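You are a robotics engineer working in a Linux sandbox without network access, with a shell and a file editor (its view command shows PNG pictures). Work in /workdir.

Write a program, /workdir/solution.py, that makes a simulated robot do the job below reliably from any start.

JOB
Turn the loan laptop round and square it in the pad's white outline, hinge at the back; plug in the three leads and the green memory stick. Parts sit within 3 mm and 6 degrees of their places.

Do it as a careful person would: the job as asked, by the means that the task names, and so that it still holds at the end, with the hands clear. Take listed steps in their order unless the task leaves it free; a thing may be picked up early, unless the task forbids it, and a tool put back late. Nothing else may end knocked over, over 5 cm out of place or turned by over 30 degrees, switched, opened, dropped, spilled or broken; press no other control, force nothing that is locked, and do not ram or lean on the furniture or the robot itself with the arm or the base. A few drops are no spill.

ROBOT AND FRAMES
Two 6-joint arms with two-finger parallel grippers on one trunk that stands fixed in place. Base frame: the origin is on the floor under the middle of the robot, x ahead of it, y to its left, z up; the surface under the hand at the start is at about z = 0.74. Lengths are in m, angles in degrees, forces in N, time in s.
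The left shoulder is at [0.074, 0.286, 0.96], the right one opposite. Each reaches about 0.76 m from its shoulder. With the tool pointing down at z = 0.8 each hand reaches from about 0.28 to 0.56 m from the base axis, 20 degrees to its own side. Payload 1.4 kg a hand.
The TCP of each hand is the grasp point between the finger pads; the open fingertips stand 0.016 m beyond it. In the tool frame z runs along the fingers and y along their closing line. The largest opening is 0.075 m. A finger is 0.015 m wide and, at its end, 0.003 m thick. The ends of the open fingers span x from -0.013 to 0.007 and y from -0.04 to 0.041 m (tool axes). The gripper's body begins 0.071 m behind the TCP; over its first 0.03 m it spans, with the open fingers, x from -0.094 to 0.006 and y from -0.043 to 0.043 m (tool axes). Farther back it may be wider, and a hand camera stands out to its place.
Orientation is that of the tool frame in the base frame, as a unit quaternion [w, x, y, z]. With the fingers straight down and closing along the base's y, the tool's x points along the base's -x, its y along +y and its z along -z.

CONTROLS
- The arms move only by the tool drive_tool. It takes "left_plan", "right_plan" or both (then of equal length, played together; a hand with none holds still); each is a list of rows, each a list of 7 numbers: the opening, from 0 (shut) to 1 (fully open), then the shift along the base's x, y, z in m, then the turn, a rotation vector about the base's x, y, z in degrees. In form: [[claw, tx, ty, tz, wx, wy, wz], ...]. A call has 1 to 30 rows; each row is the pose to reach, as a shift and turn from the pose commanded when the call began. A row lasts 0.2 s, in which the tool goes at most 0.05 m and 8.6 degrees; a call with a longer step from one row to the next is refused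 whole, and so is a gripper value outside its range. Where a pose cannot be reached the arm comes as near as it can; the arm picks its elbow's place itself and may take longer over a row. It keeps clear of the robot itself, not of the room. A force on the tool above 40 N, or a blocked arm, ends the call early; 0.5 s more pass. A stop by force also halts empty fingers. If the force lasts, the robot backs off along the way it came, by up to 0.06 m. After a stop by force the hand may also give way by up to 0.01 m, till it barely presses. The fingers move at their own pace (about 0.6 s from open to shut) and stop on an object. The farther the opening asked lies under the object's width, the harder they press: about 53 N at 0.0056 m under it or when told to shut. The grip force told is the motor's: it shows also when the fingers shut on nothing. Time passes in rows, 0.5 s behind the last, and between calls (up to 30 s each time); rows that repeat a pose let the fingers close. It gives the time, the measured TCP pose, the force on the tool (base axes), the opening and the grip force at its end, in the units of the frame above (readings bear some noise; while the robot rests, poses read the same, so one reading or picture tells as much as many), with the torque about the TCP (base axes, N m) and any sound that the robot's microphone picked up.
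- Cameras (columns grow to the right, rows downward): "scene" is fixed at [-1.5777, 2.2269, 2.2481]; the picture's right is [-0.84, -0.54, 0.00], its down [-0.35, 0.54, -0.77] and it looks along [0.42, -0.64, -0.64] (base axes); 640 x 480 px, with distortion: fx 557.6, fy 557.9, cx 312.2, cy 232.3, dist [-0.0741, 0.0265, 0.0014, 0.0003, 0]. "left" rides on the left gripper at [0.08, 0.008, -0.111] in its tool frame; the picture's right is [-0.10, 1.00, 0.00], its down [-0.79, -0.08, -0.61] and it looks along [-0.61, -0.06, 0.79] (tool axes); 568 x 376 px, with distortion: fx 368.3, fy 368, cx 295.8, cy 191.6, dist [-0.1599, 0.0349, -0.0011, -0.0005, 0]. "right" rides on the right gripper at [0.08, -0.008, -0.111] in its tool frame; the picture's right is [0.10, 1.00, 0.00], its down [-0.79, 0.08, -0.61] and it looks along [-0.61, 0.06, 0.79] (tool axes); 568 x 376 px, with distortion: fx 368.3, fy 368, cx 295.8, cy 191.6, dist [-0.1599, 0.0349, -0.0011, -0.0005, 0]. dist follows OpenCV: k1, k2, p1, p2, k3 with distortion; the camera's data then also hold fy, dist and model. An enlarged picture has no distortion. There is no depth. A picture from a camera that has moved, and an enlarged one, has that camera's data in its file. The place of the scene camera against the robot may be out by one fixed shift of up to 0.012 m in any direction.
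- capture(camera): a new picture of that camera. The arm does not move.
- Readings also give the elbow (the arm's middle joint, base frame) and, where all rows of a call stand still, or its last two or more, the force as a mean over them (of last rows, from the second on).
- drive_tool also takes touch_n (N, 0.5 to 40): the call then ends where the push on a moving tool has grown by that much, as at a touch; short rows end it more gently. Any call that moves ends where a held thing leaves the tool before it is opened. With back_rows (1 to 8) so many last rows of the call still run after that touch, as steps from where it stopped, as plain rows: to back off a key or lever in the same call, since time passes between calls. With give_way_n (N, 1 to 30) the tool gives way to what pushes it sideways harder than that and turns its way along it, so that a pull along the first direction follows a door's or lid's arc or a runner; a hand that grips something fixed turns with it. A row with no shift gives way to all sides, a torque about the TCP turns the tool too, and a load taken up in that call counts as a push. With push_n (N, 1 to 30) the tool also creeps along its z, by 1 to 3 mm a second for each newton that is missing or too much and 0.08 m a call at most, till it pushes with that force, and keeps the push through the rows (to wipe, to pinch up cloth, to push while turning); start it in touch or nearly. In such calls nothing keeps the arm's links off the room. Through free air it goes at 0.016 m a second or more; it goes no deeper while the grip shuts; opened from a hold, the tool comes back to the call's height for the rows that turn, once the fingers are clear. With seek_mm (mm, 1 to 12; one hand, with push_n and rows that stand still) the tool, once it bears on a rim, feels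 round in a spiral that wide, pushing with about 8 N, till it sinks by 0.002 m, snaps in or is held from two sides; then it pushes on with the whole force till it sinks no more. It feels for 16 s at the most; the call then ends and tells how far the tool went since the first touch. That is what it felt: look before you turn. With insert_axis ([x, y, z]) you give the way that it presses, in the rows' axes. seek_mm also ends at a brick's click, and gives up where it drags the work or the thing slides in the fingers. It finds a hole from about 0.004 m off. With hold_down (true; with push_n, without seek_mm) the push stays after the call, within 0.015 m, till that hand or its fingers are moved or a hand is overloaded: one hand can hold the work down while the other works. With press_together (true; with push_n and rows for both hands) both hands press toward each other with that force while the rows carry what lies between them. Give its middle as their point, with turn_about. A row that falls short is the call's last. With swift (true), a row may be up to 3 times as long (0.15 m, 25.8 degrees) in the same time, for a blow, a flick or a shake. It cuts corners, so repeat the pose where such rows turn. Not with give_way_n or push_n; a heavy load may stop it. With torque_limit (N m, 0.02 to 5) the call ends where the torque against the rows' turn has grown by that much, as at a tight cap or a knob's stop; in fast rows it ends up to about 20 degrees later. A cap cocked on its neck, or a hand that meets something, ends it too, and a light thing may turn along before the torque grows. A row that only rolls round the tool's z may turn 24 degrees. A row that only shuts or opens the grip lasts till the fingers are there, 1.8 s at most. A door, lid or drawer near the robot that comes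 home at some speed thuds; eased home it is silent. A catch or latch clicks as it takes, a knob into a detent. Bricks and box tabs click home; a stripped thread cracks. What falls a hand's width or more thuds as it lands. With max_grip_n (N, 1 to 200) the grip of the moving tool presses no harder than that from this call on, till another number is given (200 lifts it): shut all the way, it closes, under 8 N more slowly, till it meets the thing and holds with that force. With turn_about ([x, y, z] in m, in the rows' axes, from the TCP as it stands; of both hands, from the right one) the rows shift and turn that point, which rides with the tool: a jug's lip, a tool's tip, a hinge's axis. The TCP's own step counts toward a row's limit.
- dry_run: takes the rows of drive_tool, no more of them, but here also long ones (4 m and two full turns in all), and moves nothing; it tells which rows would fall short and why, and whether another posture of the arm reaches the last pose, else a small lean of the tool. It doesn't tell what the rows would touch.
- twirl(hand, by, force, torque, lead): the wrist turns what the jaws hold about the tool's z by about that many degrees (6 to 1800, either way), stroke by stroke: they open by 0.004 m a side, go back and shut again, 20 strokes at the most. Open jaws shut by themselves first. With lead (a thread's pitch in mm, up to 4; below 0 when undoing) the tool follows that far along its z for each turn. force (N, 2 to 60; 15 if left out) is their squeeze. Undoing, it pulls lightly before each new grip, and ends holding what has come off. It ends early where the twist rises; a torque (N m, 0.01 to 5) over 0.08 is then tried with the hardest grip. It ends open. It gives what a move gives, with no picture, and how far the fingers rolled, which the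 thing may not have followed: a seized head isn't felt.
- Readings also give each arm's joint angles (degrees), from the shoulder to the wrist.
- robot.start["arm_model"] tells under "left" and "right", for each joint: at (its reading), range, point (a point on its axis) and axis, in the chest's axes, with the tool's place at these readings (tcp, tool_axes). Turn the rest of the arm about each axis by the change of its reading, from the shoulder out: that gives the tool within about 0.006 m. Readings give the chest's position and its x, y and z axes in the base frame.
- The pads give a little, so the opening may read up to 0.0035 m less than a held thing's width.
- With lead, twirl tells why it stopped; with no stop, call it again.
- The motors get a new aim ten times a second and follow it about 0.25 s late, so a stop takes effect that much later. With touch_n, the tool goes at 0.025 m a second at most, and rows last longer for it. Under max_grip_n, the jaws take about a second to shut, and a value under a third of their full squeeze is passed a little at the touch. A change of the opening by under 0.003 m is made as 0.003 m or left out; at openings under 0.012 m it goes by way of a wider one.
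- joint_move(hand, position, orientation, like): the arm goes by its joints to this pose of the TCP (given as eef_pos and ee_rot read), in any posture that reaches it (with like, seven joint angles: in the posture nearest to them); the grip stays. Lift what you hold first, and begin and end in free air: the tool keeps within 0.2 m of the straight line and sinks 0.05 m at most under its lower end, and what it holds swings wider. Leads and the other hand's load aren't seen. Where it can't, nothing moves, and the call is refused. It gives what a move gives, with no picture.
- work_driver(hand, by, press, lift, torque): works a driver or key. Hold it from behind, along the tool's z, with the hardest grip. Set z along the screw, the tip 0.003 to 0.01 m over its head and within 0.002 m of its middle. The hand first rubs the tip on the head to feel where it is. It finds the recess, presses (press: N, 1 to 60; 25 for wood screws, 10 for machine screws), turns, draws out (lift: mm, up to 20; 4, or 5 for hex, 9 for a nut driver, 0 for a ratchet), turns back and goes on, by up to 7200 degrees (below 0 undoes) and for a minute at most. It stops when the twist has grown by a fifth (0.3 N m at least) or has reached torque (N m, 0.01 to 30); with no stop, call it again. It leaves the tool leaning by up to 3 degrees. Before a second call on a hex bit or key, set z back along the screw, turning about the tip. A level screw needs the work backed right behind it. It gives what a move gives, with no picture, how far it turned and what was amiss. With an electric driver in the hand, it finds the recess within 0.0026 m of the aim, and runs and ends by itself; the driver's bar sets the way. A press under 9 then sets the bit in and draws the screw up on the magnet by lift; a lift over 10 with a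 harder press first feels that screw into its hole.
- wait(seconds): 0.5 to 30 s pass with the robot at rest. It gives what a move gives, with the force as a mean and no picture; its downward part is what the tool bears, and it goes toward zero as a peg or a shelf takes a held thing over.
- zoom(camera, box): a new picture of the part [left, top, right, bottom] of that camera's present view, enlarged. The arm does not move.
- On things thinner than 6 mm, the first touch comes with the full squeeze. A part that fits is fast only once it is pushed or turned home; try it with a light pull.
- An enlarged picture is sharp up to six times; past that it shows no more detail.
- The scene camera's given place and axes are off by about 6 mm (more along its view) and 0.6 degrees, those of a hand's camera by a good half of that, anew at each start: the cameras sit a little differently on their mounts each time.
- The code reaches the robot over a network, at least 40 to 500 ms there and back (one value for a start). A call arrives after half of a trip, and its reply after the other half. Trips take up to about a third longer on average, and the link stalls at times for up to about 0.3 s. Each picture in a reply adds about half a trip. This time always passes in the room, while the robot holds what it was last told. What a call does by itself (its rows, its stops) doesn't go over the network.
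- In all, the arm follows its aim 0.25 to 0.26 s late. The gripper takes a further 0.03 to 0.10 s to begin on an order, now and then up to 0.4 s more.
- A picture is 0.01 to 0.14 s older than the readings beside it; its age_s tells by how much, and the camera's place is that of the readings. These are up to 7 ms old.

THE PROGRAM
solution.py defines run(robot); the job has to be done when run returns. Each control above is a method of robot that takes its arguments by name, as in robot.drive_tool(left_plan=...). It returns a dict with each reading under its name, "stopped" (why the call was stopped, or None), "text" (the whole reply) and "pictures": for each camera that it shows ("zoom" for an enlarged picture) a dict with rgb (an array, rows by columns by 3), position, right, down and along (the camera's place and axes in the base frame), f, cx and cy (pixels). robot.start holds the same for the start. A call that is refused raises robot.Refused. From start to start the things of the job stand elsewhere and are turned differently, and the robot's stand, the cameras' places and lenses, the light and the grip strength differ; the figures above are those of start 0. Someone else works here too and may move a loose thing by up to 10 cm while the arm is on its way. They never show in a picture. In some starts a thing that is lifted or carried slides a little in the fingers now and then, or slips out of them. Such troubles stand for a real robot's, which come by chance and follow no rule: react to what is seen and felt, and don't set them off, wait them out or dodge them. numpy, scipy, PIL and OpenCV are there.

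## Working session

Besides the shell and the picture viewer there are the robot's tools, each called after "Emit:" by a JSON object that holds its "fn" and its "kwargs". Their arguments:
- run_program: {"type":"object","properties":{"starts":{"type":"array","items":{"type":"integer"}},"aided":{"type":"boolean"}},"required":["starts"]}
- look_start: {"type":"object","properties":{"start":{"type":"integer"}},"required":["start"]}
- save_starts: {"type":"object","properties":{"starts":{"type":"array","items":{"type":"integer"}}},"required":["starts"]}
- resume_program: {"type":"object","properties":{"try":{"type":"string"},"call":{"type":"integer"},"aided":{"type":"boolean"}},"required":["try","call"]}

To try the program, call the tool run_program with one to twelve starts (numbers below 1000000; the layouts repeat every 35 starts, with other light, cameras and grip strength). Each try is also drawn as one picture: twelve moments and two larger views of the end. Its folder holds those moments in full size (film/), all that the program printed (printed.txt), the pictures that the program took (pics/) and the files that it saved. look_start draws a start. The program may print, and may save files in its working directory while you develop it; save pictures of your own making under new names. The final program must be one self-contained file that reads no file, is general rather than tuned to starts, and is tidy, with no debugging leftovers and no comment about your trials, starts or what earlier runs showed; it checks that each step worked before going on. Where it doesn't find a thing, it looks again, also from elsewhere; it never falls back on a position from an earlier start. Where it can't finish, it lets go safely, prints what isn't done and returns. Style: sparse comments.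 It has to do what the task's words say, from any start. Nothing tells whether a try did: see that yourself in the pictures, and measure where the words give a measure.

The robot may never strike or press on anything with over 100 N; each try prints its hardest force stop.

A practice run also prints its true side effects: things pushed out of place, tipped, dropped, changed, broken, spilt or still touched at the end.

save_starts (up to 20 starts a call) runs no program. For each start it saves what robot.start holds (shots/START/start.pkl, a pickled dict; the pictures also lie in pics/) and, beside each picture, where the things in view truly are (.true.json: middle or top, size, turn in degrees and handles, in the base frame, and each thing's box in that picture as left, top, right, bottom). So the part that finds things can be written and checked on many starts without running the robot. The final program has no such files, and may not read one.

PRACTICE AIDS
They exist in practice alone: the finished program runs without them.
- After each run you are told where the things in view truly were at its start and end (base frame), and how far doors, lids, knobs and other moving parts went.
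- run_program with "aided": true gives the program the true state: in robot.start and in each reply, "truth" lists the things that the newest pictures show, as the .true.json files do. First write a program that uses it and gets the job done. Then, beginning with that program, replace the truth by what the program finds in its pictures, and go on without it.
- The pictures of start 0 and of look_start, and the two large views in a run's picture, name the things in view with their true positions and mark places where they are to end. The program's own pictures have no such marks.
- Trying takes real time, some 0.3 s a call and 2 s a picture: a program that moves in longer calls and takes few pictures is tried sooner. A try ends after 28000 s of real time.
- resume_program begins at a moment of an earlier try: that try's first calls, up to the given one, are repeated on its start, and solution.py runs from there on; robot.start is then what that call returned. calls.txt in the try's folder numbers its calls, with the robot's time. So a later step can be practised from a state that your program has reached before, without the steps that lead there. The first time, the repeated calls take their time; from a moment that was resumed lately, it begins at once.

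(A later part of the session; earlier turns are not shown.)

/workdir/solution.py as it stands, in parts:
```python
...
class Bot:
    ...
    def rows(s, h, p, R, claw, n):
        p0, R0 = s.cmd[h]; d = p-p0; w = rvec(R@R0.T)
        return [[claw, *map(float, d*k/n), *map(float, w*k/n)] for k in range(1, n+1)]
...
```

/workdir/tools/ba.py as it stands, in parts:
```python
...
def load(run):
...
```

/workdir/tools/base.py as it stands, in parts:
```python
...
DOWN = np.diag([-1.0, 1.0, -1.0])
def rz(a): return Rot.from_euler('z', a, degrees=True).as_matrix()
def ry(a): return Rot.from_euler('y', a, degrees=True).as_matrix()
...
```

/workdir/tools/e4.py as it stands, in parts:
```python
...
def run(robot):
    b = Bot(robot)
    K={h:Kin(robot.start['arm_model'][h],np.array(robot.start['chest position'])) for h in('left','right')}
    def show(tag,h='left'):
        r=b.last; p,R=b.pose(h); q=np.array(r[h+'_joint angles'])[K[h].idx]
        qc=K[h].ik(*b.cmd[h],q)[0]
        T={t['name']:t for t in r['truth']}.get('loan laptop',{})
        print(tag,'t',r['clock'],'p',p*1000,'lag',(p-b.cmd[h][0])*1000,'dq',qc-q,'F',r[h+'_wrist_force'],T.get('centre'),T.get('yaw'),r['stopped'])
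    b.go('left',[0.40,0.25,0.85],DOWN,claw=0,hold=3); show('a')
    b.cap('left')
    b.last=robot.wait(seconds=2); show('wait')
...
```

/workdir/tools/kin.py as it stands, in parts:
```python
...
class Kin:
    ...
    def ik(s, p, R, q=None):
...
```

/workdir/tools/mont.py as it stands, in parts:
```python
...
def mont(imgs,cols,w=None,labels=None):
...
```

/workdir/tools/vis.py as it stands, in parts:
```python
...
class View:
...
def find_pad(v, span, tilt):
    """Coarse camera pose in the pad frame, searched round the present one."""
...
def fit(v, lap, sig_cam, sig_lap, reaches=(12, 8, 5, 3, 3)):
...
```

Emit:
{"fn": "run_program", "kwargs": {"starts": [18], "aided": true}}

```text
start 18: the program ran to its end; ended at 87 s after 64 calls; force stops 0; side effects: none; picture: runs/007_start18/film.png
truly, at the start (base frame, m): loan laptop middle [0.415, 0.28, 0.751], turned -95.0 degrees; black power plug middle [0.493, -0.189, 0.746], turned -2.0 degrees; yellow network plug middle [0.422, -0.13, 0.746], turned 0.0 degrees; white screen plug middle [0.349, -0.139, 0.745], turned 7.0 degrees; white screen lead middle [0.495, -0.3, 0.743]; yellow network lead middle [0.537, -0.251, 0.743]; loan laptop lid middle [0.414, 0.281, 0.764], turned to -0.0 degrees (shut 0.0, open 110.0); black power lead middle [0.586, -0.23, 0.743]
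truly, at the end (base frame, m): loan laptop middle [0.415, 0.28, 0.751], turned -95.0 degrees; black power plug middle [0.493, -0.189, 0.746], turned -2.0 degrees; yellow network plug middle [0.422, -0.13, 0.746], turned 0.0 degrees; white screen plug middle [0.349, -0.139, 0.745], turned 7.0 degrees; loan laptop lid middle [0.414, 0.28, 0.764], turned to -0.0 degrees (shut 0.0, open 110.0); white screen lead middle [0.495, -0.3, 0.743]; yellow network lead middle [0.537, -0.251, 0.743]; black power lead middle [0.586, -0.23, 0.743]; loan desk leaflet middle [0.734, 0.27, 0.873], turned -90.0 degrees
truly, parts that move: loan laptop lid turns from 0 (shut) to 110 (open) degrees: -0 at the start, -0 to -0 on the way, -0 at the end
2.8] lag [ 7.3 37.5 32.8] dq [ 2.4  4.4  0.9 -4.7 -7.2  3.3] F [-1.7, 8.1, 16.2] [0.415, 0.28, 0.751] -95.0 None
drag t 56.5 p [421.8 257.3 782.9] lag [16.8 37.3 32.9] dq [ 2.5  3.5  2.7 -4.8 -7.5  3.4] F [3.1, 7.6, 18.4] [0.415, 0.28, 0.751] -95.0 None
drag t 58.3 p [421.  257.3 782.8] lag [26.  37.3 32.8] dq [ 2.5  3.8  2.9 -3.1 -8.   3.5] F [2.9, 7.7, 18.4] [0.415, 0.28, 0.751] -95.0 None
drag t 60.1 p [419.8 257.1 782.7] lag [34.8 37.1 32.7] dq [ 2.7  4.1  2.8 -1.2 -8.1  3.6] F [3.5, 7.8, 17.4] [0.415, 0.28, 0.751] -95.0 None
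drag t 61.9 p [418.3 255.4 782.8] lag [43.3 35.4 32.8] dq [ 2.7  4.1  3.1  0.3 -8.4  3.6] F [3.2, 8.5, 17.9] [0.415, 0.28, 0.751] -95.0 None
up t 63.3 p [377.9 220.8 844.2] lag [ 2.9  0.8 -5.8] dq [-0.  -0.2 -0.9  2.1 -0.5  0.5] F [0.5, -0.8, -0.4] [0.415, 0.28, 0.751] -95.0 None
{'name': 'loan laptop', 'centre': [0.415, 0.28, 0.751], 'size': [0.323, 0.221, 0.019], 'yaw': -95.0, 'tilt': 0, 'foot_top_z': [0.741, 0.76]}
side t 67.2 p [412.9 473.4 777.4] lag [-2.1  3.4  9.4] dq [ 0.4  0.8  0.8 -2.  -0.4 -0.4] F [-1.4, -0.1, 0.4] [0.415, 0.28, 0.751] -95.0 None
push t 68.8 p [417.7 469.5 774.8] lag [2.7 4.5 6.8] dq [ 0.3  0.5  1.1 -0.9 -0.4  0.2] F [-0.3, 0.8, 0.8] [0.415, 0.28, 0.751] -95.0 None
push t 70.4 p [416.  465.3 771.8] lag [1.  5.3 3.8] dq [ 0.5  0.1  0.8 -0.6 -0.4  0.7] F [0.9, -0.3, 0.5] [0.415, 0.28, 0.751] -95.0 None
push t 72.0 p [414.7 460.1 769.2] lag [-0.3  5.1  1.2] dq [ 0.5 -0.2  0.7 -0.6 -0.3  0.9] F [0.0, 1.0, 0.4] [0.415, 0.28, 0.751] -95.0 None
push t 73.6 p [413.5 453.9 766.9] lag [-1.5  3.9 -1.1] dq [ 0.4 -0.6  0.7 -0.6 -0.3  0.7] F [1.6, 1.5, -0.5] [0.415, 0.28, 0.751] -95.0 None
push t 75.2 p [413.  449.6 765.5] lag [-2.   4.6 -2.5] dq [ 0.5 -0.9  0.9 -0.7 -0.3  0.8] F [2.4, 1.2, -0.8] [0.415, 0.28, 0.751] -95.0 None
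push t 76.9 p [411.9 445.1 763.5] lag [-3.1  5.1 -4.5] dq [ 0.7 -1.2  0.9 -0.6 -0.4  1. ] F [2.0, 2.3, 0.5] [0.415, 0.28, 0.751] -95.0 None
push t 78.5 p [412.2 444.8 763.2] lag [-2.8  9.8 -4.8] dq [ 0.9 -1.3  1.  -0.4 -1.   1.2] F [1.8, 2.2, -0.3] [0.415, 0.28, 0.751] -95.0 None
push t 80.1 p [411.9 444.2 763.3] lag [-3.1 14.2 -4.7] dq [ 1.2 -1.4  1.1 -0.2 -1.9  1.5] F [2.3, 4.4, 0.0] [0.415, 0.28, 0.751] -95.0 None
push t 81.7 p [411.8 444.  763.4] lag [-3.2 19.  -4.6] dq [ 1.6 -1.3  1.1  0.2 -2.5  1.9] F [2.8, 4.2, -0.5] [0.415, 0.28, 0.751] -95.0 None
push t 83.3 p [411.9 443.7 763.5] lag [-3.1 23.7 -4.5] dq [ 1.9 -1.4  1.1  0.5 -3.4  2.2] F [2.3, 5.7, 1.0] [0.415, 0.28, 0.751] -95.0 None
```

```bash
cd /workdir; cat $(ls -d runs/* | tail -1)/printed.txt
```

```text
a t 2.5 p [400.7 250.8 856.6] lag [0.7 0.8 6.6] dq [ 0.3  0.9  0.3 -0.5  0.1 -0.5] F [-0.3, -0.7, 1.3] [0.415, 0.28, 0.751] -95.0 None
wait t 5.9 p [400.8 250.8 856.6] lag [0.8 0.8 6.6] dq [ 0.3  1.   0.3 -0.5  0.1 -0.4] F [-0.8, 0.9, 0.8] [0.415, 0.28, 0.751] -95.0 None
0 2 t 6.9 p [400.7 250.7 855.6] lag [-1.3  0.7  5.6] dq [ 0.3  1.2 -0.4 -0.3  0.1 -0.4] F [-2.1, 0.2, -0.5] [0.415, 0.28, 0.751] -95.0 None
0 2 t 7.9 p [399.9 250.9 852.9] lag [-4.1  0.9  2.9] dq [ 0.3  1.1 -1.  -0.1  0.1 -0.4] F [-2.6, 0.3, 0.7] [0.415, 0.28, 0.751] -95.0 None
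0 2 t 8.9 p [402.9 250.4 853.3] lag [-3.1  0.4  3.3] dq [ 0.1  1.2 -1.   0.1  0.1 -0.5] F [-2.8, 1.0, 0.4] [0.415, 0.28, 0.751] -95.0 None
0 2 t 9.9 p [405.7 250.5 853.7] lag [-2.3  0.5  3.7] dq [ 0.2  1.3 -1.   0.3  0.1 -0.5] F [-3.2, 0.3, 0.3] [0.415, 0.28, 0.751] -95.0 None
0 -2 t 10.9 p [406.2 250.2 853.7] lag [0.2 0.2 3.7] dq [ 0.2  0.8 -0.4  0.1  0.1 -0.5] F [-1.6, -0.1, -1.0] [0.415, 0.28, 0.751] -95.0 None
0 -2 t 11.9 p [406.4 250.2 853.9] lag [2.4 0.2 3.9] dq [ 0.2  0.5  0.3 -0.1  0.1 -0.4] F [-0.7, 0.0, 0.0] [0.415, 0.28, 0.751] -95.0 None
0 -2 t 12.9 p [404.  250.2 852.7] lag [2.  0.2 2.7] dq [ 0.2  0.1  0.5 -0.3  0.1 -0.4] F [1.5, 0.4, 0.6] [0.415, 0.28, 0.751] -95.0 None
0 -2 t 13.9 p [400.3 250.6 850.6] lag [0.3 0.6 0.6] dq [ 0.2 -0.3  0.5 -0.4  0.1 -0.4] F [2.1, -0.2, 0.0] [0.415, 0.28, 0.751] -95.0 None
1 2 t 15.0 p [400.4 251.2 850.3] lag [ 0.4 -0.8  0.3] dq [ 0.  -0.4  0.5 -0.5  0.1 -0.6] F [1.3, -0.8, 0.5] [0.415, 0.28, 0.751] -95.0 None
1 2 t 16.0 p [400.4 252.2 850.5] lag [ 0.4 -1.8  0.5] dq [-0.1 -0.4  0.6 -0.5  0.1 -0.7] F [1.4, 0.7, 0.5] [0.415, 0.28, 0.751] -95.0 None
1 2 t 17.0 p [400.7 253.2 850.3] lag [ 0.7 -2.8  0.3] dq [-0.2 -0.5  0.7 -0.5  0.1 -0.7] F [1.4, -1.0, 0.3] [0.415, 0.28, 0.751] -95.0 None
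1 2 t 18.0 p [401.  255.7 850.4] lag [ 1.  -2.3  0.4] dq [-0.2 -0.5  0.8 -0.5  0.1 -0.6] F [1.3, -1.5, 0.8] [0.415, 0.28, 0.751] -95.0 None
1 -2 t 19.0 p [400.7 255.1 849.8] lag [ 0.7 -0.9 -0.2] dq [-0.  -0.5  0.5 -0.4  0.1 -0.4] F [2.1, -0.5, 0.2] [0.415, 0.28, 0.751] -95.0 None
1 -2 t 20.0 p [400.7 254.5 849.6] lag [ 0.7  0.5 -0.4] dq [ 0.1 -0.4  0.5 -0.3  0.1 -0.1] F [1.2, -0.3, 0.1] [0.415, 0.28, 0.751] -95.0 None
1 -2 t 21.1 p [400.7 253.8 849.7] lag [ 0.7  1.8 -0.3] dq [ 0.3 -0.4  0.4 -0.3  0.1  0.2] F [1.4, -0.5, 0.6] [0.415, 0.28, 0.751] -95.0 None
1 -2 t 22.1 p [400.4 252.6 849.7] lag [ 0.4  2.6 -0.3] dq [ 0.5 -0.3  0.4 -0.2  0.1  0.5] F [0.8, -0.5, 1.3] [0.415, 0.28, 0.751] -95.0 None
2 2 t 23.1 p [400.4 252.6 849.7] lag [ 0.4  2.6 -2.3] dq [ 0.5 -0.5  0.1  0.1  0.1  0.5] F [0.2, 0.8, 0.4] [0.415, 0.28, 0.751] -95.0 None
2 2 t 24.1 p [399.5 252.1 850.1] lag [-0.5  2.1 -3.9] dq [ 0.3 -0.6 -0.1  0.3  0.1  0.5] F [-0.5, 1.1, -0.9] [0.415, 0.28, 0.751] -95.0 None
2 2 t 25.1 p [398.9 252.4 850.3] lag [-1.1  2.4 -5.7] dq [ 0.3 -0.8 -0.3  0.6  0.1  0.5] F [-0.1, -0.1, -0.9] [0.415, 0.28, 0.751] -95.0 None
2 2 t 26.1 p [397.3 252.4 850.7] lag [-2.7  2.4 -7.3] dq [ 0.3 -1.  -0.6  0.5  0.1  0.5] F [0.2, 0.6, -1.1] [0.415, 0.28, 0.751] -95.0 None
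2 -2 t 27.1 p [397.2 252.4 850.7] lag [-2.8  2.4 -5.3] dq [ 0.3 -0.8 -0.3  0.1  0.1  0.5] F [-0.6, 0.7, -1.1] [0.415, 0.28, 0.751] -95.0 None
2 -2 t 28.1 p [397.3 252.4 850.6] lag [-2.7  2.4 -3.4] dq [ 0.3 -0.6 -0.1 -0.2  0.1  0.5] F [0.9, -0.8, -0.3] [0.415, 0.28, 0.751] -95.0 None
2 -2 t 29.2 p [397.7 252.3 850.5] lag [-2.3  2.3 -1.5] dq [ 0.3 -0.5  0.1 -0.5  0.1  0.5] F [-0.2, 0.0, 0.0] [0.415, 0.28, 0.751] -95.0 None
2 -2 t 30.2 p [399.2 252.2 849.9] lag [-0.8  2.2 -0.1] dq [ 0.3 -0.3  0.4 -0.5  0.1  0.5] F [1.5, 0.1, -0.2] [0.415, 0.28, 0.751] -95.0 None
over t 31.4 p [412.9 279.7 805.8] lag [-2.1 -0.3  5.8] dq [ 0.1  0.9  0.1 -1.   0.1 -0.9] F [0.1, -0.6, 0.4] [0.415, 0.28, 0.751] -95.0 None
over t 32.4 p [418.3 279.5 798.9] lag [ 3.3 -0.5  8.9] dq [ 0.1  1.1  0.4 -0.6  0.1 -0.5] F [0.7, -0.6, 1.7] [0.415, 0.28, 0.751] -95.0 None
press t 33.8 p [420.5 279.9 793.6] lag [ 5.5 -0.1  8.6] dq [ 0.1  1.   0.7 -0.5  0.1 -0.5] F [0.5, 0.3, 0.9] [0.415, 0.28, 0.751] -95.0 None
press t 35.2 p [419.9 280.  788.9] lag [4.9 0.  8.9] dq [ 0.2  1.2  0.5 -0.5  0.1 -0.4] F [-0.5, 0.1, 1.9] [0.415, 0.28, 0.751] -95.0 None
press t 36.6 p [420.7 280.1 783.8] lag [5.7 0.1 8.8] dq [ 0.2  1.   0.6 -0.5  0.1 -0.4] F [0.3, 0.3, 1.1] [0.415, 0.28, 0.751] -95.0 None
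press t 38.1 p [420.6 279.9 782.7] lag [ 5.6 -0.1 12.7] dq [ 0.2  1.7  0.8 -1.1  0.1 -0.4] F [-0.4, 0.8, 3.2] [0.415, 0.28, 0.751] -95.0 None
press t 39.5 p [420.6 279.9 782.5] lag [ 5.6 -0.1 17.5] dq [ 0.2  2.3  1.  -1.9  0.1 -0.4] F [-1.1, -0.3, 5.9] [0.415, 0.28, 0.751] -95.0 None
press t 40.9 p [420.6 280.  782.3] lag [ 5.6  0.  22.3] dq [ 0.2  2.9  1.2 -2.7  0.1 -0.4] F [0.3, 0.6, 9.2] [0.415, 0.28, 0.751] -95.0 None
press t 42.3 p [420.7 280.2 782.1] lag [ 5.7  0.2 27.1] dq [ 0.2  3.5  1.2 -3.5  0.1 -0.4] F [-1.7, 0.2, 12.1] [0.415, 0.28, 0.751] -95.0 None
press t 43.8 p [420.7 280.2 781.9] lag [ 5.7  0.2 31.9] dq [ 0.2  4.2  1.4 -4.4  0.1 -0.4] F [-1.7, 1.2, 15.0] [0.415, 0.28, 0.751] -95.0 None
drag t 45.6 p [420.6 277.5 781.9] lag [ 5.6  7.5 31.9] dq [ 0.9  4.2  1.3 -4.3 -0.5  0.9] F [-3.1, 2.7, 15.8] [0.415, 0.28, 0.751] -95.0 None
drag t 47.4 p [420.6 276.4 782.2] lag [ 5.6 16.4 32.2] dq [ 1.3  4.4  1.1 -4.2 -2.4  1.6] F [-2.2, 4.1, 16.6] [0.415, 0.28, 0.751] -95.0 None
drag t 49.2 p [420.8 275.2 782.4] lag [ 5.8 25.2 32.4] dq [ 1.8  4.3  1.1 -4.6 -4.3  2.5] F [-2.9, 7.2, 15.5] [0.415, 0.28, 0.751] -95.0 None
drag t 51.0 p [421.1 274.2 782.6] lag [ 6.1 34.2 32.6] dq [ 2.3  4.4  1.  -4.6 -6.2  3.2] F [-2.8, 7.0, 16.2] [0.415, 0.28, 0.751] -95.0 None
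drag t 52.8 p [421.6 266.6 782.8] lag [ 6.6 36.6 32.8] dq [ 2.3  4.3  1.  -4.7 -7.   3.3] F [-1.9, 8.1, 15.1] [0.415, 0.28, 0.751] -95.0 None
drag t 54.6 p [422.3 257.5 782.8] lag [ 7.3 37.5 32.8] dq [ 2.4  4.4  0.9 -4.7 -7.2  3.3] F [-1.7, 8.1, 16.2] [0.415, 0.28, 0.751] -95.0 None
drag t 56.5 p [421.8 257.3 782.9] lag [16.8 37.3 32.9] dq [ 2.5  3.5  2.7 -4.8 -7.5  3.4] F [3.1, 7.6, 18.4] [0.415, 0.28, 0.751] -95.0 None
drag t 58.3 p [421.  257.3 782.8] lag [26.  37.3 32.8] dq [ 2.5  3.8  2.9 -3.1 -8.   3.5] F [2.9, 7.7, 18.4] [0.415, 0.28, 0.751] -95.0 None
drag t 60.1 p [419.8 257.1 782.7] lag [34.8 37.1 32.7] dq [ 2.7  4.1  2.8 -1.2 -8.1  3.6] F [3.5, 7.8, 17.4] [0.415, 0.28, 0.751] -95.0 None
drag t 61.9 p [418.3 255.4 782.8] lag [43.3 35.4 32.8] dq [ 2.7  4.1  3.1  0.3 -8.4  3.6] F [3.2, 8.5, 17.9] [0.415, 0.28, 0.751] -95.0 None
up t 63.3 p [377.9 220.8 844.2] lag [ 2.9  0.8 -5.8] dq [-0.  -0.2 -0.9  2.1 -0.5  0.5] F [0.5, -0.8, -0.4] [0.415, 0.28, 0.751] -95.0 None
{'name': 'loan laptop', 'centre': [0.415, 0.28, 0.751], 'size': [0.323, 0.221, 0.019], 'yaw': -95.0, 'tilt': 0, 'foot_top_z': [0.741, 0.76]}
side t 67.2 p [412.9 473.4 777.4] lag [-2.1  3.4  9.4] dq [ 0.4  0.8  0.8 -2.  -0.4 -0.4] F [-1.4, -0.1, 0.4] [0.415, 0.28, 0.751] -95.0 None
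push t 68.8 p [417.7 469.5 774.8] lag [2.7 4.5 6.8] dq [ 0.3  0.5  1.1 -0.9 -0.4  0.2] F [-0.3, 0.8, 0.8] [0.415, 0.28, 0.751] -95.0 None
push t 70.4 p [416.  465.3 771.8] lag [1.  5.3 3.8] dq [ 0.5  0.1  0.8 -0.6 -0.4  0.7] F [0.9, -0.3, 0.5] [0.415, 0.28, 0.751] -95.0 None
push t 72.0 p [414.7 460.1 769.2] lag [-0.3  5.1  1.2] dq [ 0.5 -0.2  0.7 -0.6 -0.3  0.9] F [0.0, 1.0, 0.4] [0.415, 0.28, 0.751] -95.0 None
push t 73.6 p [413.5 453.9 766.9] lag [-1.5  3.9 -1.1] dq [ 0.4 -0.6  0.7 -0.6 -0.3  0.7] F [1.6, 1.5, -0.5] [0.415, 0.28, 0.751] -95.0 None
push t 75.2 p [413.  449.6 765.5] lag [-2.   4.6 -2.5] dq [ 0.5 -0.9  0.9 -0.7 -0.3  0.8] F [2.4, 1.2, -0.8] [0.415, 0.28, 0.751] -95.0 None
push t 76.9 p [411.9 445.1 763.5] lag [-3.1  5.1 -4.5] dq [ 0.7 -1.2  0.9 -0.6 -0.4  1. ] F [2.0, 2.3, 0.5] [0.415, 0.28, 0.751] -95.0 None
push t 78.5 p [412.2 444.8 763.2] lag [-2.8  9.8 -4.8] dq [ 0.9 -1.3  1.  -0.4 -1.   1.2] F [1.8, 2.2, -0.3] [0.415, 0.28, 0.751] -95.0 None
push t 80.1 p [411.9 444.2 763.3] lag [-3.1 14.2 -4.7] dq [ 1.2 -1.4  1.1 -0.2 -1.9  1.5] F [2.3, 4.4, 0.0] [0.415, 0.28, 0.751] -95.0 None
push t 81.7 p [411.8 444.  763.4] lag [-3.2 19.  -4.6] dq [ 1.6 -1.3  1.1  0.2 -2.5  1.9] F [2.8, 4.2, -0.5] [0.415, 0.28, 0.751] -95.0 None
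push t 83.3 p [411.9 443.7 763.5] lag [-3.1 23.7 -4.5] dq [ 1.9 -1.4  1.1  0.5 -3.4  2.2] F [2.3, 5.7, 1.0] [0.415, 0.28, 0.751] -95.0 None
```

```bash
cd /workdir; sed -i "s/^G = dict(.*/G = dict(px0=-0.18, px1=0.24, py0=-0.225, py1=0.375, ox=0.116, oy=0.167, lx=0.11, ly=0.161, top=0.0265, fil=0.004, bot=0.0028, front=0.0, back=0.0, zt=0.0)/" tools/vis.py
cat > /tmp/t.py <<'E'
from ba import *
import warnings,json; warnings.simplefilter('ignore')
from kin import Kin
log=pickle.load(open('runs/004_start0/log.pkl','rb'))
print([ (l['res']['stopped'],[x for x in l['res']['text'].split('\n') if not x.startswith(('left_','right_','chest','clock'))]) for l in log if l['what']=='go'][4])
lay={}
for s in range(35):
    d=pickle.load(open(f'shots/{s}/start.pkl','rb'))
    v=View(d['pictures']['left'],'left',1); v.p=v.p0-[0.42,0.145,0.741]; sc=find_pad(v,0.2,0.04)
    fit(v,None,[0.01]*3+[0.03]*3,[1]*3)
    o=v.p0-v.p; g=np.round((o[:2]-[0.37,0.145])/0.05)*0.05+[0.37,0.145]
    T={}
    for c in('scene','left','right'):
        for t in json.load(open(f'shots/{s}/pics/000_{c}.true.json'))['things']: T[t['name']]=t
    rel={k[:1]:((np.array(T[k]['centre'][:2])-g)*1000).round().astype(int).tolist() for k in ('loan laptop','black power plug','yellow network plug','white screen plug','green memory stick','loan desk leaflet') if k in T and k!='loan desk leaflet'}
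    if 'loan desk leaflet' in T: rel['leaf']=(((np.array(T['loan desk leaflet']['centre'][:2])-g)*1000).round().tolist(),T['loan desk leaflet']['size'],T['loan desk leaflet']['foot_top_z'],T['loan desk leaflet']['tilt'])
    lay[s]=dict(org=g,T=T)
    print(s,g.round(3).tolist(),round(sc),((o[:2]-g)*1000).round(),rel)
pickle.dump(lay,open('view/lay.pkl','wb'))
E
./py /tmp/t.py
```

```text
(None, ['left hand out of reach, approached as far as the arm can: row 6 (row 6: joint 4 at its end (1 is at the shoulder); short by 0.002 m and 7.0 degrees)', "left joints allow a turn about the tool's z of: [140.0, -100.0]"])
0 [0.42, 0.145] 323 [2. 6.] {'l': [55, -52], 'b': [148, -335], 'y': [82, -298], 'w': [-12, -345], 'g': [-122, -355]}
1 [0.37, 0.195] 328 [ 2. -2.] {'l': [40, -66], 'b': [102, -319], 'y': [12, -281], 'w': [-23, -285], 'g': [-101, -321]}
2 [0.37, 0.195] 274 [-12.  -5.] {'l': [14, 36], 'b': [97, -301], 'y': [59, -333], 'w': [3, -338], 'g': [-61, -379]}
3 [0.42, 0.045] 327 [-4. -6.] {'l': [46, 141], 'b': [104, -282], 'y': [64, -342], 'w': [-40, -300], 'g': [-143, -307]}
4 [0.37, 0.145] 338 [ -3. -12.] {'l': [40, 45], 'b': [141, -285], 'y': [37, -346], 'w': [-12, -297], 'g': [-79, -311]}
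5 [0.37, 0.195] 317 [-6. -4.] {'l': [15, 134], 'b': [115, -301], 'y': [53, -314], 'w': [4, -306], 'leaf': ([365.0, 122.0], [0.42, 0.193, 0.265], [0.74, 1.005], 0)}
6 [0.37, 0.245] 307 [ 5. -5.] {'l': [20, 65], 'b': [133, -332], 'y': [28, -321], 'w': [-22, -275], 'g': [-69, -337]}
7 [0.47, 0.245] 364 [-3. -2.] {'l': [12, 209], 'b': [154, -296], 'y': [9, -281], 'w': [-43, -321], 'g': [-85, -372]}
8 [0.37, 0.245] 274 [ 7. -5.] {'l': [-1, 23], 'b': [115, -281], 'y': [67, -296], 'w': [0, -285], 'g': [-110, -287]}
9 [0.37, 0.195] 314 [-5. -8.] {'l': [-31, 85], 'b': [114, -272], 'y': [52, -315], 'w': [-1, -291], 'g': [-148, -348]}
10 [0.37, 0.045] 309 [ -9. -10.] {'l': [41, 98], 'b': [109, -314], 'y': [66, -346], 'w': [-27, -344], 'g': [-136, -285]}
11 [0.47, 0.095] 307 [10.  1.] {'l': [-37, 196], 'b': [108, -300], 'y': [68, -330], 'w': [-2, -316], 'g': [-111, -361]}
12 [0.52, 0.045] 434 [ -4. -11.] {'l': [11, 35], 'b': [154, -303], 'y': [16, -294], 'w': [-31, -326], 'g': [-124, -295]}
13 [0.47, 0.145] 408 [6. 1.] {'l': [69, 261], 'y': [49, -299], 'w': [-15, -347], 'g': [-184, -314]}
14 [0.37, 0.195] 282 [6. 3.] {'l': [27, -25], 'b': [137, -283], 'y': [66, -330], 'w': [15, -271], 'g': [-73, -350], 'leaf': ([356.0, 141.0], [0.42, 0.193, 0.265], [0.74, 1.005], 0)}
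15 [0.47, 0.045] 369 [ 6. -3.] {'l': [36, 121], 'b': [141, -313], 'y': [46, -285], 'w': [-25, -330], 'g': [-87, -276]}
16 [0.37, 0.095] 374 [ 2. -7.] {'l': [10, 30], 'y': [70, -319], 'w': [2, -345], 'g': [-153, -314]}
17 [0.42, 0.195] 317 [-6. -4.] {'l': [25, 143], 'b': [152, -281], 'y': [27, -305], 'w': [-51, -324], 'g': [-106, -345]}
18 [0.37, 0.145] 354 [ 3. -2.] {'l': [45, 135], 'b': [123, -334], 'y': [52, -275], 'w': [-21, -284]}
19 [0.47, 0.095] 284 [ 5. -5.] {'l': [8, 147], 'b': [155, -327], 'y': [57, -330], 'w': [-8, -286], 'g': [-141, -270]}
20 [0.42, 0.145] 308 [10.  5.] {'l': [-6, 53], 'b': [147, -322], 'y': [9, -303], 'w': [-39, -342], 'g': [-133, -342]}
21 [0.42, 0.245] 323 [ 4. -6.] {'l': [-19, 185], 'b': [136, -323], 'y': [10, -318], 'leaf': ([361.0, 132.0], [0.42, 0.193, 0.265], [0.74, 1.005], 0)}
22 [0.37, 0.145] 353 [ 2. -3.] {'l': [38, 67], 'b': [86, -317], 'y': [18, -337], 'w': [-25, -274], 'g': [-69, -365]}
23 [0.37, 0.095] 260 [-4. -9.] {'l': [-9, -5], 'b': [122, -332], 'y': [26, -307], 'w': [-42, -303], 'g': [-134, -275]}
24 [0.37, 0.245] 326 [-3. -7.] {'l': [48, 145], 'b': [92, -337], 'y': [49, -297], 'leaf': ([362.0, 112.0], [0.42, 0.193, 0.265], [0.74, 1.005], 0)}
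25 [0.52, 0.145] 374 [ -1. -11.] {'l': [33, -37], 'b': [86, -302], 'y': [49, -302], 'w': [-19, -321], 'g': [-109, -330]}
26 [0.32, 0.145] 287 [-4. -6.] {'l': [1, 174], 'b': [95, -319], 'y': [17, -334], 'w': [-38, -280], 'g': [-67, -349], 'leaf': ([358.0, 143.0], [0.42, 0.193, 0.265], [0.74, 1.005], 0)}
27 [0.47, 0.145] 343 [-1. -3.] {'l': [22, 6], 'b': [147, -274], 'y': [13, -334], 'w': [-22, -295], 'g': [-59, -293]}
28 [0.42, 0.245] 262 [3. 3.] {'l': [28, 196], 'b': [85, -323], 'y': [48, -299], 'w': [-15, -288], 'g': [-154, -314]}
29 [0.47, 0.145] 366 [ 3. -1.] {'l': [21, 74], 'b': [95, -301], 'y': [36, -314], 'w': [0, -329], 'g': [-60, -287]}
30 [0.37, 0.195] 357 [ 5. -4.] {'l': [49, 7], 'b': [119, -338], 'y': [56, -341], 'w': [-35, -335], 'g': [-105, -363]}
31 [0.37, 0.145] 379 [-3.  1.] {'l': [26, 3], 'b': [137, -309], 'y': [31, -278], 'w': [-28, -279], 'g': [-122, -308]}
32 [0.47, 0.195] 350 [ 1. -1.] {'l': [20, 142], 'b': [135, -296], 'y': [66, -290], 'w': [-21, -320], 'g': [-109, -324]}
33 [0.47, 0.195] 308 [-20.   4.] {'l': [-23, 98], 'b': [34, -298], 'y': [-38, -323], 'w': [-79, -303], 'leaf': ([312.0, 134.0], [0.42, 0.193, 0.265], [0.74, 1.005], 0)}
34 [0.42, 0.145] 372 [5. 5.] {'l': [30, -33], 'b': [112, -274], 'y': [58, -327], 'w': [-37, -275], 'g': [-116, -298]}
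```

```bash
cd /workdir; cat > /tmp/t.py <<'E'
from kin import *; from base import *
d=pickle.load(open('shots/0/start.pkl','rb'))
K=Kin(d['arm_model']['right'],np.array([0,0,0.96]))
lay=pickle.load(open('view/lay.pkl','rb'))
def ok(p,tilt,roll,yaw=0):
    R=rz(yaw)@ry(-roll)@rz(90)@ry(-tilt)@DOWN
    p=np.array(p)-R[:,2]*0.010
    q,e,m=K.ik(p,R,[20,40,80,40,70,-70]); return e<1e-4 and m>3 and q[2]>15
def span(pts,roll):
    t=[t for t in range(0,61,5) if all(ok(p,t,roll,y) for p,y in pts)]
    return f'{t[0]:2d}-{t[-1]:2d}' if t else ' --- '
orgs=sorted({tuple(l['org'].round(3)) for l in lay.values()}|{(0.52,0.245),(0.52,0.195),(0.32,0.245),(0.32,0.045)})
for o in orgs:
    s=f'{o[0]:.2f} {o[1]:.3f} {int(o in {tuple(l["org"].round(3)) for l in lay.values()})} '
    for n,px,gx in(('b',0.08,0.155),('y',0.027,0.075),('w',-0.027,0.015),('g',-0.08,-0.16)):
        port=[([o[0]+px,o[1]-0.172,0.7505],0)]; pick=[([o[0]+gx,o[1]-y,0.746],0) for y in(0.27,0.35)]
        s+=f'|{n} port {span(port,0)} pick {span(pick,0)}'
        if n=='b': s+=f' r20 {span(port,20)} {span(pick,20)} r35 {span(port,35)} {span(pick,35)}'
    print(s)
E
./py /tmp/t.py
```

```text
0.32 0.045 0 |b port  0-60 pick  0-50 r20  0-60  0-45 r35  0-60  0-45|y port  0-60 pick  0-45|w port  0-60 pick  0-40|g port  0-60 pick  --- 
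0.32 0.145 1 |b port  0-60 pick  0-60 r20  0-60  0-60 r35  0-60  0-60|y port  0-60 pick  0-60|w port  0-60 pick  0-60|g port  0-60 pick  0-15
0.32 0.245 0 |b port  5-60 pick  0-60 r20  0-60  0-60 r35  0-60  0-60|y port  0-60 pick  0-60|w port  0-60 pick  0-60|g port  0-60 pick  0-35
0.37 0.045 1 |b port  0-60 pick  0-55 r20  0-60  0-50 r35  0-60  0-45|y port  0-60 pick  0-50|w port  0-60 pick  0-45|g port  0-60 pick  0-30
0.37 0.095 1 |b port  0-60 pick  0-60 r20  0-60  0-60 r35  0-60  0-60|y port  0-60 pick  0-60|w port  0-60 pick  0-55|g port  0-60 pick  0-45
0.37 0.145 1 |b port  0-60 pick  0-60 r20  0-60  0-60 r35  0-60  0-60|y port  0-60 pick  0-60|w port  0-60 pick  0-60|g port  0-60 pick  0-55
0.37 0.195 1 |b port  5-60 pick  5-60 r20  0-60  0-60 r35  0-60  0-60|y port  0-60 pick  0-60|w port  0-60 pick  0-60|g port  0-60 pick  0-60
0.37 0.245 1 |b port 15-60 pick 15-60 r20  0-60  0-60 r35  0-60  0-60|y port  5-60 pick  0-60|w port  0-60 pick  0-60|g port  0-60 pick  0-60
0.42 0.045 1 |b port  0-60 pick  0-40 r20  0-60  0-50 r35  0-60  0-50|y port  0-60 pick  0-50|w port  0-60 pick  0-50|g port  0-60 pick  0-35
0.42 0.145 1 |b port  5-60 pick 20-60 r20  0-60  0-60 r35  0-60  0-60|y port  0-60 pick  0-60|w port  0-60 pick  0-60|g port  0-60 pick  0-60
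0.42 0.195 1 |b port 15-60 pick 30-60 r20  0-60  0-60 r35  0-60  0-60|y port  0-60 pick  0-60|w port  0-60 pick  0-60|g port  0-60 pick  0-60
0.42 0.245 1 |b port 30-60 pick 40-60 r20  5-60  0-60 r35  0-60  0-60|y port 15-60 pick  5-60|w port  0-60 pick  0-60|g port  0-60 pick  0-60
0.47 0.045 1 |b port  5-60 pick  ---  r20  0-60  0-55 r35  0-60  0-55|y port  0-60 pick  0-55|w port  0-60 pick  0-50|g port  0-60 pick  0-40
0.47 0.095 1 |b port 15-60 pick  ---  r20  0-60  0-60 r35  0-60  0-60|y port  0-60 pick  0-60|w port  0-60 pick  0-60|g port  0-60 pick  0-50
0.47 0.145 1 |b port 25-60 pick  ---  r20  0-60  0-60 r35  0-60  0-60|y port  5-60 pick  0-60|w port  0-60 pick  0-60|g port  0-60 pick  0-60
0.47 0.195 1 |b port 35-60 pick  ---  r20  5-60 10-60 r35  0-60  0-60|y port 15-60 pick 10-60|w port  0-60 pick  0-60|g port  0-60 pick  0-60
0.47 0.245 1 |b port 45-60 pick  ---  r20 15-60 20-60 r35  5-60  0-60|y port 25-60 pick 25-60|w port 15-60 pick  0-60|g port  0-60 pick  0-60
0.52 0.045 1 |b port 45-60 pick  ---  r20  0-60 10-25 r35  0-60  0-55|y port  0-60 pick  --- |w port  0-60 pick  0-55|g port  0-60 pick  0-45
0.52 0.145 1 |b port 55-60 pick  ---  r20 10-60 35-45 r35  0-60  0-60|y port 25-60 pick 40-45|w port  5-60 pick  0-60|g port  0-60 pick  0-60
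0.52 0.195 0 |b port  ---  pick  ---  r20 20-60  ---  r35  5-60  5-60|y port 35-60 pick 45-60|w port 15-60 pick 10-60|g port  0-60 pick  0-60
0.52 0.245 0 |b port  ---  pick  ---  r20 35-60  ---  r35 15-60 15-60|y port 45-60 pick 50-60|w port 25-60 pick 20-60|g port 10-60 pick  0-60
```

```bash
cd /workdir; cat > tools/arm.py <<'E'
import numpy as np, cv2, pickle
from scipy.spatial.transform import Rotation as Rot
DOWN = np.diag([-1.0, 1.0, -1.0])
def rmat(v): return Rot.from_rotvec(v).as_matrix()
def rvec(R): return Rot.from_matrix(R).as_rotvec()
def axrot(a, t):
    K = np.array([[0, -a[2], a[1]], [a[2], 0, -a[0]], [-a[1], a[0], 0]])
    return np.eye(3)+np.sin(t)*K+(1-np.cos(t))*K@K
def rx(a): return axrot((1, 0, 0), a)
def ry(a): return axrot((0, 1, 0), a)
def rz(a): return axrot((0, 0, 1), a)
def qmat(q): return Rot.from_quat([q[1], q[2], q[3], q[0]]).as_matrix()
DEG = np.pi/180
class Arm:
    def __init__(s, robot, hand, log):
        s.robot, s.hand, s.log = robot, hand, log
        m = robot.start['arm_model'][hand]; chest = np.array(robot.start['chest position'])
        s.idx = idx = [i for i, a in enumerate(m['axis']) if np.linalg.norm(a) > 0.5]
        s.at = np.array(m['at'])[idx]*DEG; s.rng = np.array(m['range'])[idx]*DEG
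        s.pt = np.array(m['point'])[idx]+chest
        s.ax = np.array(m['axis'])[idx]; s.ax /= np.linalg.norm(s.ax, axis=1)[:, None]
        s.tcp = np.array(m['tcp'])+chest
        s.R = Rot.from_matrix(np.array(m['tool_axes']).T).as_matrix()
        s.read(robot.start); s.c = s.q.copy(); s.claw = 1.0
    def fk(s, q, jac=False):
        R = np.eye(3); t = np.zeros(3); A = []; P = []
        for a, p, d in zip(s.ax, s.pt, q-s.at):
            A.append(R@a); P.append(R@p+t)
            r = axrot(a, d); t = t+R@(p-r@p); R = R@r
        x = R@s.tcp+t
        if not jac: return x, R@s.R
        A = np.array(A); P = np.array(P)
        return x, R@s.R, np.vstack([np.cross(A, x-P).T, A.T]), P
    def ik(s, p, R, q=None):
        q = s.q.copy() if q is None else np.array(q, float)
        for _ in range(60):
            x, Rq, J, _p = s.fk(q, True)
            e = np.r_[p-x, 0.2*rvec(R@Rq.T)]
            if np.linalg.norm(e) < 1e-5: break
            J[3:] *= 0.2
            d = J.T@np.linalg.solve(J@J.T+1e-4*np.eye(6), e)
            q += d*min(1, 0.4/np.abs(d).max())
        return q
    def read(s, r):
        h = s.hand; s.r = r
        q = np.array(r[h+'_joint angles'])[s.idx]*DEG
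        x, R, J, P = s.fk(q, True)
        w = np.r_[[1/1e-4]*3, [1/1.2e-3]*3]
        e = np.r_[r[h+'_eef_pos']-x, rvec(qmat(r[h+'_ee_rot'])@R.T)]*w; J = J*w[:, None]
        s.q = q+np.linalg.solve(J.T@J+np.eye(6)/7e-4**2, J.T@e)
        s.force = np.array(r[h+'_wrist_force']); s.gap = r[h+'_finger_gap']
    def sync(s, q):
        p, R = s.fk(q); x, y, z, w = Rot.from_matrix(R).as_quat()
        like = np.zeros(7); like[s.idx] = q/DEG
        s.read(s.robot.joint_move(hand=s.hand, position=p.tolist(), orientation=[w, x, y, z], like=like.tolist())); s.c = q.copy(); s.rec('sync')
    def send(s, cs, claw=None, **kw):
        s.claw = s.claw if claw is None else claw
        p0, R0 = s.fk(s.c); rows = []
        for c in cs:
            p, R = s.fk(c); rows.append([s.claw, *(p-p0), *(rvec(R@R0.T)/DEG)])
        s.read(s.robot.drive_tool(**{s.hand+'_plan': np.array(rows).tolist()}, **kw)); s.c = cs[-1].copy(); s.rec('go')
    def rec(s, what, pic=None):
        s.log.append(dict(what=what, hand=s.hand, c=s.c.copy(), q=s.q.copy(), r={k: v for k, v in s.r.items() if k != 'pictures'}, pic=pic))
    def ramp(s, c, n, hold=0, **kw):
        s.send([s.c+(c-s.c)*min(k, n)/n for k in range(1, n+1+hold)], **kw)
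    def cap(s):
        r = s.robot.capture(camera=s.hand); s.rec('cap', r['pictures'][s.hand]); s.log[-1]['truth'] = r.get('truth'); return r['pictures'][s.hand]
E
cat > tools/e5.py <<'E'
np.set_printoptions(precision=2,suppress=True,linewidth=200)
def run(robot):
    log=[]; L=Arm(robot,'left',log); A=Arm(robot,'right',log)
    L.sync(L.ik(np.array([0.3,0.45,0.92]),DOWN))
    q0=A.ik(np.array([0.38,-0.06,0.83]),rz(90*DEG)@ry(-25*DEG)@DOWN,np.array([20,40,80,40,70,-70])*DEG)
    A.sync(q0); print(A.r['text'])
    A.cap()
    for d in [0.3]*12+[-0.3]*18+[0.3]*12:
        A.ramp(A.c+d*DEG,1); A.cap()
    for amp,n in((4,1),(4,4),(4,12),(1,1)):
        for sg in(-1,-1,1,1):
            A.ramp(A.c+sg*amp*DEG*np.array([1,-1,1,1,1,1]),n); 
            if n==4: A.cap()
            A.read(robot.wait(seconds=1)); A.rec('wait')
    pickle.dump(log,open('log.pkl','wb'))
E
cat tools/arm.py tools/e5.py > solution.py
```

```text
(no output)
```

Emit:
{"fn": "run_program", "kwargs": {"starts": [18,32]}}

```text
start 18: the program ran to its end; ended at 125 s after 123 calls; force stops 0; side effects: none; picture: runs/008_start18/film.png
truly, at the start (base frame, m): loan laptop middle [0.415, 0.28, 0.751], turned -95.0 degrees; black power plug middle [0.493, -0.189, 0.746], turned -2.0 degrees; yellow network plug middle [0.422, -0.13, 0.746], turned 0.0 degrees; white screen plug middle [0.349, -0.139, 0.745], turned 7.0 degrees; white screen lead middle [0.495, -0.3, 0.743]; yellow network lead middle [0.537, -0.251, 0.743]; loan laptop lid middle [0.414, 0.281, 0.764], turned to -0.0 degrees (shut 0.0, open 110.0); black power lead middle [0.586, -0.23, 0.743]
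truly, at the end (base frame, m): loan laptop middle [0.415, 0.28, 0.751], turned -95.0 degrees; black power plug middle [0.493, -0.189, 0.746], turned -2.0 degrees; yellow network plug middle [0.422, -0.13, 0.746], turned 0.0 degrees; white screen plug middle [0.349, -0.139, 0.745], turned 7.0 degrees; loan laptop lid middle [0.414, 0.281, 0.764], turned to -0.0 degrees (shut 0.0, open 110.0); yellow network lead middle [0.537, -0.251, 0.743]; white screen lead middle [0.495, -0.3, 0.743]; black power lead middle [0.586, -0.23, 0.743]
truly, parts that move: loan laptop lid turns from 0 (shut) to 110 (open) degrees: -0 at the start, -0 to -0 on the way, -0 at the end
clock: 3.0
left_eef_pos: [0.2996, 0.4506, 0.9169]
left_ee_rot: [-0.01, -0.005, 1.0, -0.003]
left_wrist_force: [1.4, 1.4, 0.0]
left_torque: [0.03, 0.02, 0.01]
left_finger_gap: 0.075
left_gripper_force: 0.0
left_joint angles: [-27.9, 13.4, 0.0, 104.2, 63.5, 90.3, -27.3]
left_elbow: [0.132, 0.338, 1.2171]
right_eef_pos: [0.3734, -0.0662, 0.8335]
right_ee_rot: [0.133, -0.665, 0.719, 0.148]
right_wrist_force: [-0.9, 0.0, 1.1]
right_torque: [-0.02, 0.05, -0.04]
right_finger_gap: 0.075
right_gripper_force: 0.1
right_joint angles: [33.4, 27.3, 0.0, 104.5, 35.3, 70.8, -49.9]
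right_elbow: [0.1782, -0.2221, 1.195]
chest position: [0.0, 0.0001, 0.9599]
chest axes: [[1.0, 0.0, 0.0], [0.0, 1.0, 0.0], [0.0, 0.0, 1.0]]

start 32: the program ran to its end; ended at 88 s after 123 calls; force stops 0; side effects: none; picture: runs/008_start32/film.png
truly, at the start (base frame, m): loan laptop middle [0.49, 0.337, 0.751], turned -89.0 degrees; black power plug middle [0.605, -0.101, 0.746], turned 3.0 degrees; yellow network plug middle [0.536, -0.095, 0.746], turned 8.0 degrees; white screen plug middle [0.449, -0.125, 0.745], turned 7.0 degrees; green memory stick middle [0.361, -0.129, 0.745], turned -33.0 degrees; loan laptop lid middle [0.489, 0.337, 0.764], turned to -0.0 degrees (shut 0.0, open 110.0); white screen lead middle [0.596, -0.269, 0.743]; yellow network lead middle [0.647, -0.213, 0.743]
truly, at the end (base frame, m): loan laptop middle [0.49, 0.337, 0.751], turned -89.0 degrees; black power plug middle [0.605, -0.101, 0.746], turned 3.0 degrees; yellow network plug middle [0.536, -0.095, 0.746], turned 8.0 degrees; white screen plug middle [0.449, -0.125, 0.745], turned 7.0 degrees; green memory stick middle [0.282, -0.096, 0.745], turned -32.0 degrees; loan laptop lid middle [0.489, 0.337, 0.764], turned to -0.0 degrees (shut 0.0, open 110.0); white screen lead middle [0.596, -0.269, 0.743]; yellow network lead middle [0.647, -0.213, 0.743]; black power lead middle [0.687, -0.165, 0.743]
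truly, parts that move: loan laptop lid turns from 0 (shut) to 110 (open) degrees: -0 at the start, -0 to -0 on the way, -0 at the end
clock: 2.7
left_eef_pos: [0.2998, 0.4504, 0.9173]
left_ee_rot: [-0.01, -0.006, 1.0, -0.003]
left_wrist_force: [2.2, 1.6, 0.5]
left_torque: [0.01, 0.03, 0.0]
left_finger_gap: 0.075
left_gripper_force: 0.0
left_joint angles: [-27.9, 13.5, 0.0, 104.0, 63.7, 90.2, -27.2]
left_elbow: [0.132, 0.338, 1.217]
right_eef_pos: [0.3744, -0.0696, 0.8337]
right_ee_rot: [0.13, -0.661, 0.725, 0.147]
right_wrist_force: [1.2, -0.2, 0.7]
right_torque: [-0.06, 0.04, 0.01]
right_finger_gap: 0.075
right_gripper_force: 0.1
right_joint angles: [33.0, 27.5, 0.0, 104.2, 35.8, 71.0, -49.6]
right_elbow: [0.179, -0.223, 1.1939]
chest position: [-0.0001, 0.0001, 0.9599]
chest axes: [[1.0, 0.0, 0.0], [0.0, 1.0, 0.0], [0.0, 0.0, 1.0]]
```

```bash
cd /workdir; python3 -c "import matplotlib" 2>&1; cat > tools/plot.py <<'E'
import numpy as np,cv2
COL=[(255,0,0),(0,140,0),(0,0,255),(200,0,200),(0,160,200),(100,100,100),(200,160,0),(0,0,0)]
def plot(series,title='',W=420,H=260,dots=True):
    im=np.full((H,W,3),255,np.uint8)
    X=np.concatenate([np.asarray(s[0],float) for s in series]);Y=np.concatenate([np.asarray(s[1],float) for s in series])
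    x0,x1,y0,y1=X.min(),X.max()+1e-9,Y.min(),Y.max()+1e-9
    f=lambda x,y:(int(45+(x-x0)/(x1-x0)*(W-55)),int(H-20-(y-y0)/(y1-y0)*(H-40)))
    for t in np.linspace(y0,y1,5): cv2.line(im,f(x0,t),f(x1,t),(225,225,225)); cv2.putText(im,f'{t:.2f}',(0,f(x0,t)[1]+4),0,0.38,(0,0,0))
    for t in np.linspace(x0,x1,5): cv2.putText(im,f'{t:.1f}',(f(t,y0)[0]-20,H-4),0,0.38,(0,0,0))
    for k,(x,y) in enumerate(series):
        P=[f(a,b) for a,b in zip(x,y)]
        for a,b in zip(P,P[1:]): cv2.line(im,a,b,COL[k%8],1,cv2.LINE_AA)
        if dots:
            for a in P: cv2.circle(im,a,2,COL[k%8],-1)
    cv2.putText(im,title,(50,13),0,0.45,(0,0,0)); return im
E
cat > /tmp/t.py <<'E'
from ba import *; from plot import plot; import arm as AR, types
import warnings; warnings.simplefilter('ignore')
np.set_printoptions(precision=2,suppress=True,linewidth=200)
S=[[] for _ in range(12)]
for s,org in((18,[0.37,0.145,0.741]),(32,[0.47,0.195,0.741])):
    log=[l for l in pickle.load(open(f'runs/008_start{s}/log.pkl','rb')) if l['hand']=='right']
    A=AR.Arm(types.SimpleNamespace(start=pickle.load(open(f'shots/{s}/start.pkl','rb'))),'right',[])
    caps=[l for l in log if l['what']=='cap'][:43]
    C=np.degrees([l['c'] for l in caps]);Q=np.degrees([l['q'] for l in caps]); D=[]
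    lap=None;prev=None
    for l in caps:
        v=View(l['pic'],'right',1); v.p=v.p0-org
        if prev is None: find_pad(v,0.02,0.04)
        else: v.p=v.p0+prev.p-prev.p0; v.R=prev.R@prev.R0.T@v.R0
        _,M,_=fit(v,None,[0.01]*3+[0.03]*3,[1]*3); prev=v
        x,R,J,P=A.fk(l['q'],True); w=rvec(v.R@v.R0.T); d=v.p+org-v.p0+np.cross(w,x-v.p0)
        D.append(np.degrees(np.linalg.solve(J,np.r_[d,w])))
    D=np.array(D)
    for j in range(6): S[j].append((C[:,j]-C[0,j],C[:,j]-Q[:,j])); S[6+j].append((Q[:,j]-Q[0,j],D[:,j]-D[:,j].mean()))
    g=[l for l in log if l['what'] in('go','wait')][42:]
    if s==18:
      for a,b in zip(g[::2],g[1::2]): print(np.degrees(a['c']-a['q']),np.degrees(b['q']-a['q']))
cv2.imwrite('view/m.png',mont([plot(S[j],f'J{j%6+1} '+('cmd-q vs cmd' if j<6 else 'true-read vs q'),300,230) for j in range(12)],6))
E
./py /tmp/t.py
```

```text
Traceback (most recent call last):
  File "<string>", line 1, in <module>
    import matplotlib
ModuleNotFoundError: No module named 'matplotlib'
[-0.05  1.1  -0.97 -1.05 -1.51 -1.17] [-0.13  0.06 -0.54 -0.42 -0.62 -0.7 ]
[-0.11  1.11 -0.73 -1.42 -1.58 -1.36] [-0.13  0.   -0.01 -0.42 -0.98 -0.79]
[ 0.12 -1.86  0.45  1.11  1.19  1.14] [ 0.11 -0.3   0.1   0.22  0.6   0.51]
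[ 0.3  -1.2   0.35  1.27  1.48  1.45] [ 0.06 -0.01  0.31  0.32  0.6   0.59]
[-0.19  0.97 -0.92 -0.68 -1.01 -0.74] [ 0.01  0.01 -0.02 -0.21 -0.2  -0.19]
[-0.36  1.01 -0.62 -0.99 -1.22 -0.94] [-0.    0.02 -0.06  0.01 -0.31 -0.28]
[ 0.35 -1.6   1.    0.61  0.88  0.76] [ 0.01 -0.01  0.1   0.09  0.3   0.31]
[ 0.41 -1.51  0.77  0.67  0.79  0.83] [ 0.01 -0.    0.11  0.08  0.19  0.18]
[-0.25  1.04 -0.79 -0.69 -1.02 -0.84] [ 0.02  0.02 -0.05  0.04 -0.01 -0.07]
[-0.3   0.98 -0.53 -1.08 -0.89 -0.48] [-0.01  0.01 -0.01 -0.09 -0.07 -0.11]
[ 0.32 -1.58  0.85  0.49  0.71  0.94] [ 0.02  0.   -0.01  0.11  0.12  0.09]
[ 0.4  -1.48  0.69  0.6   0.9   0.86] [ 0.05 -0.13  0.25  0.05  0.3   0.24]
[-0.31 -0.45 -0.53 -0.38 -0.28 -0.27] [ 0.    0.   -0.   -0.01  0.01  0.07]
[-0.05  0.51 -0.27 -1.16 -0.92 -0.75] [ 0.02  0.01 -0.04 -0.06 -0.13 -0.09]
[ 0.41 -0.43  0.63 -0.12  0.19  0.34] [ 0.16 -0.01  0.    0.    0.02 -0.  ]
[ 0.37 -1.38  0.87  0.6   0.97  0.96] [-0.01  0.    0.09  0.1   0.09  0.1 ]
```

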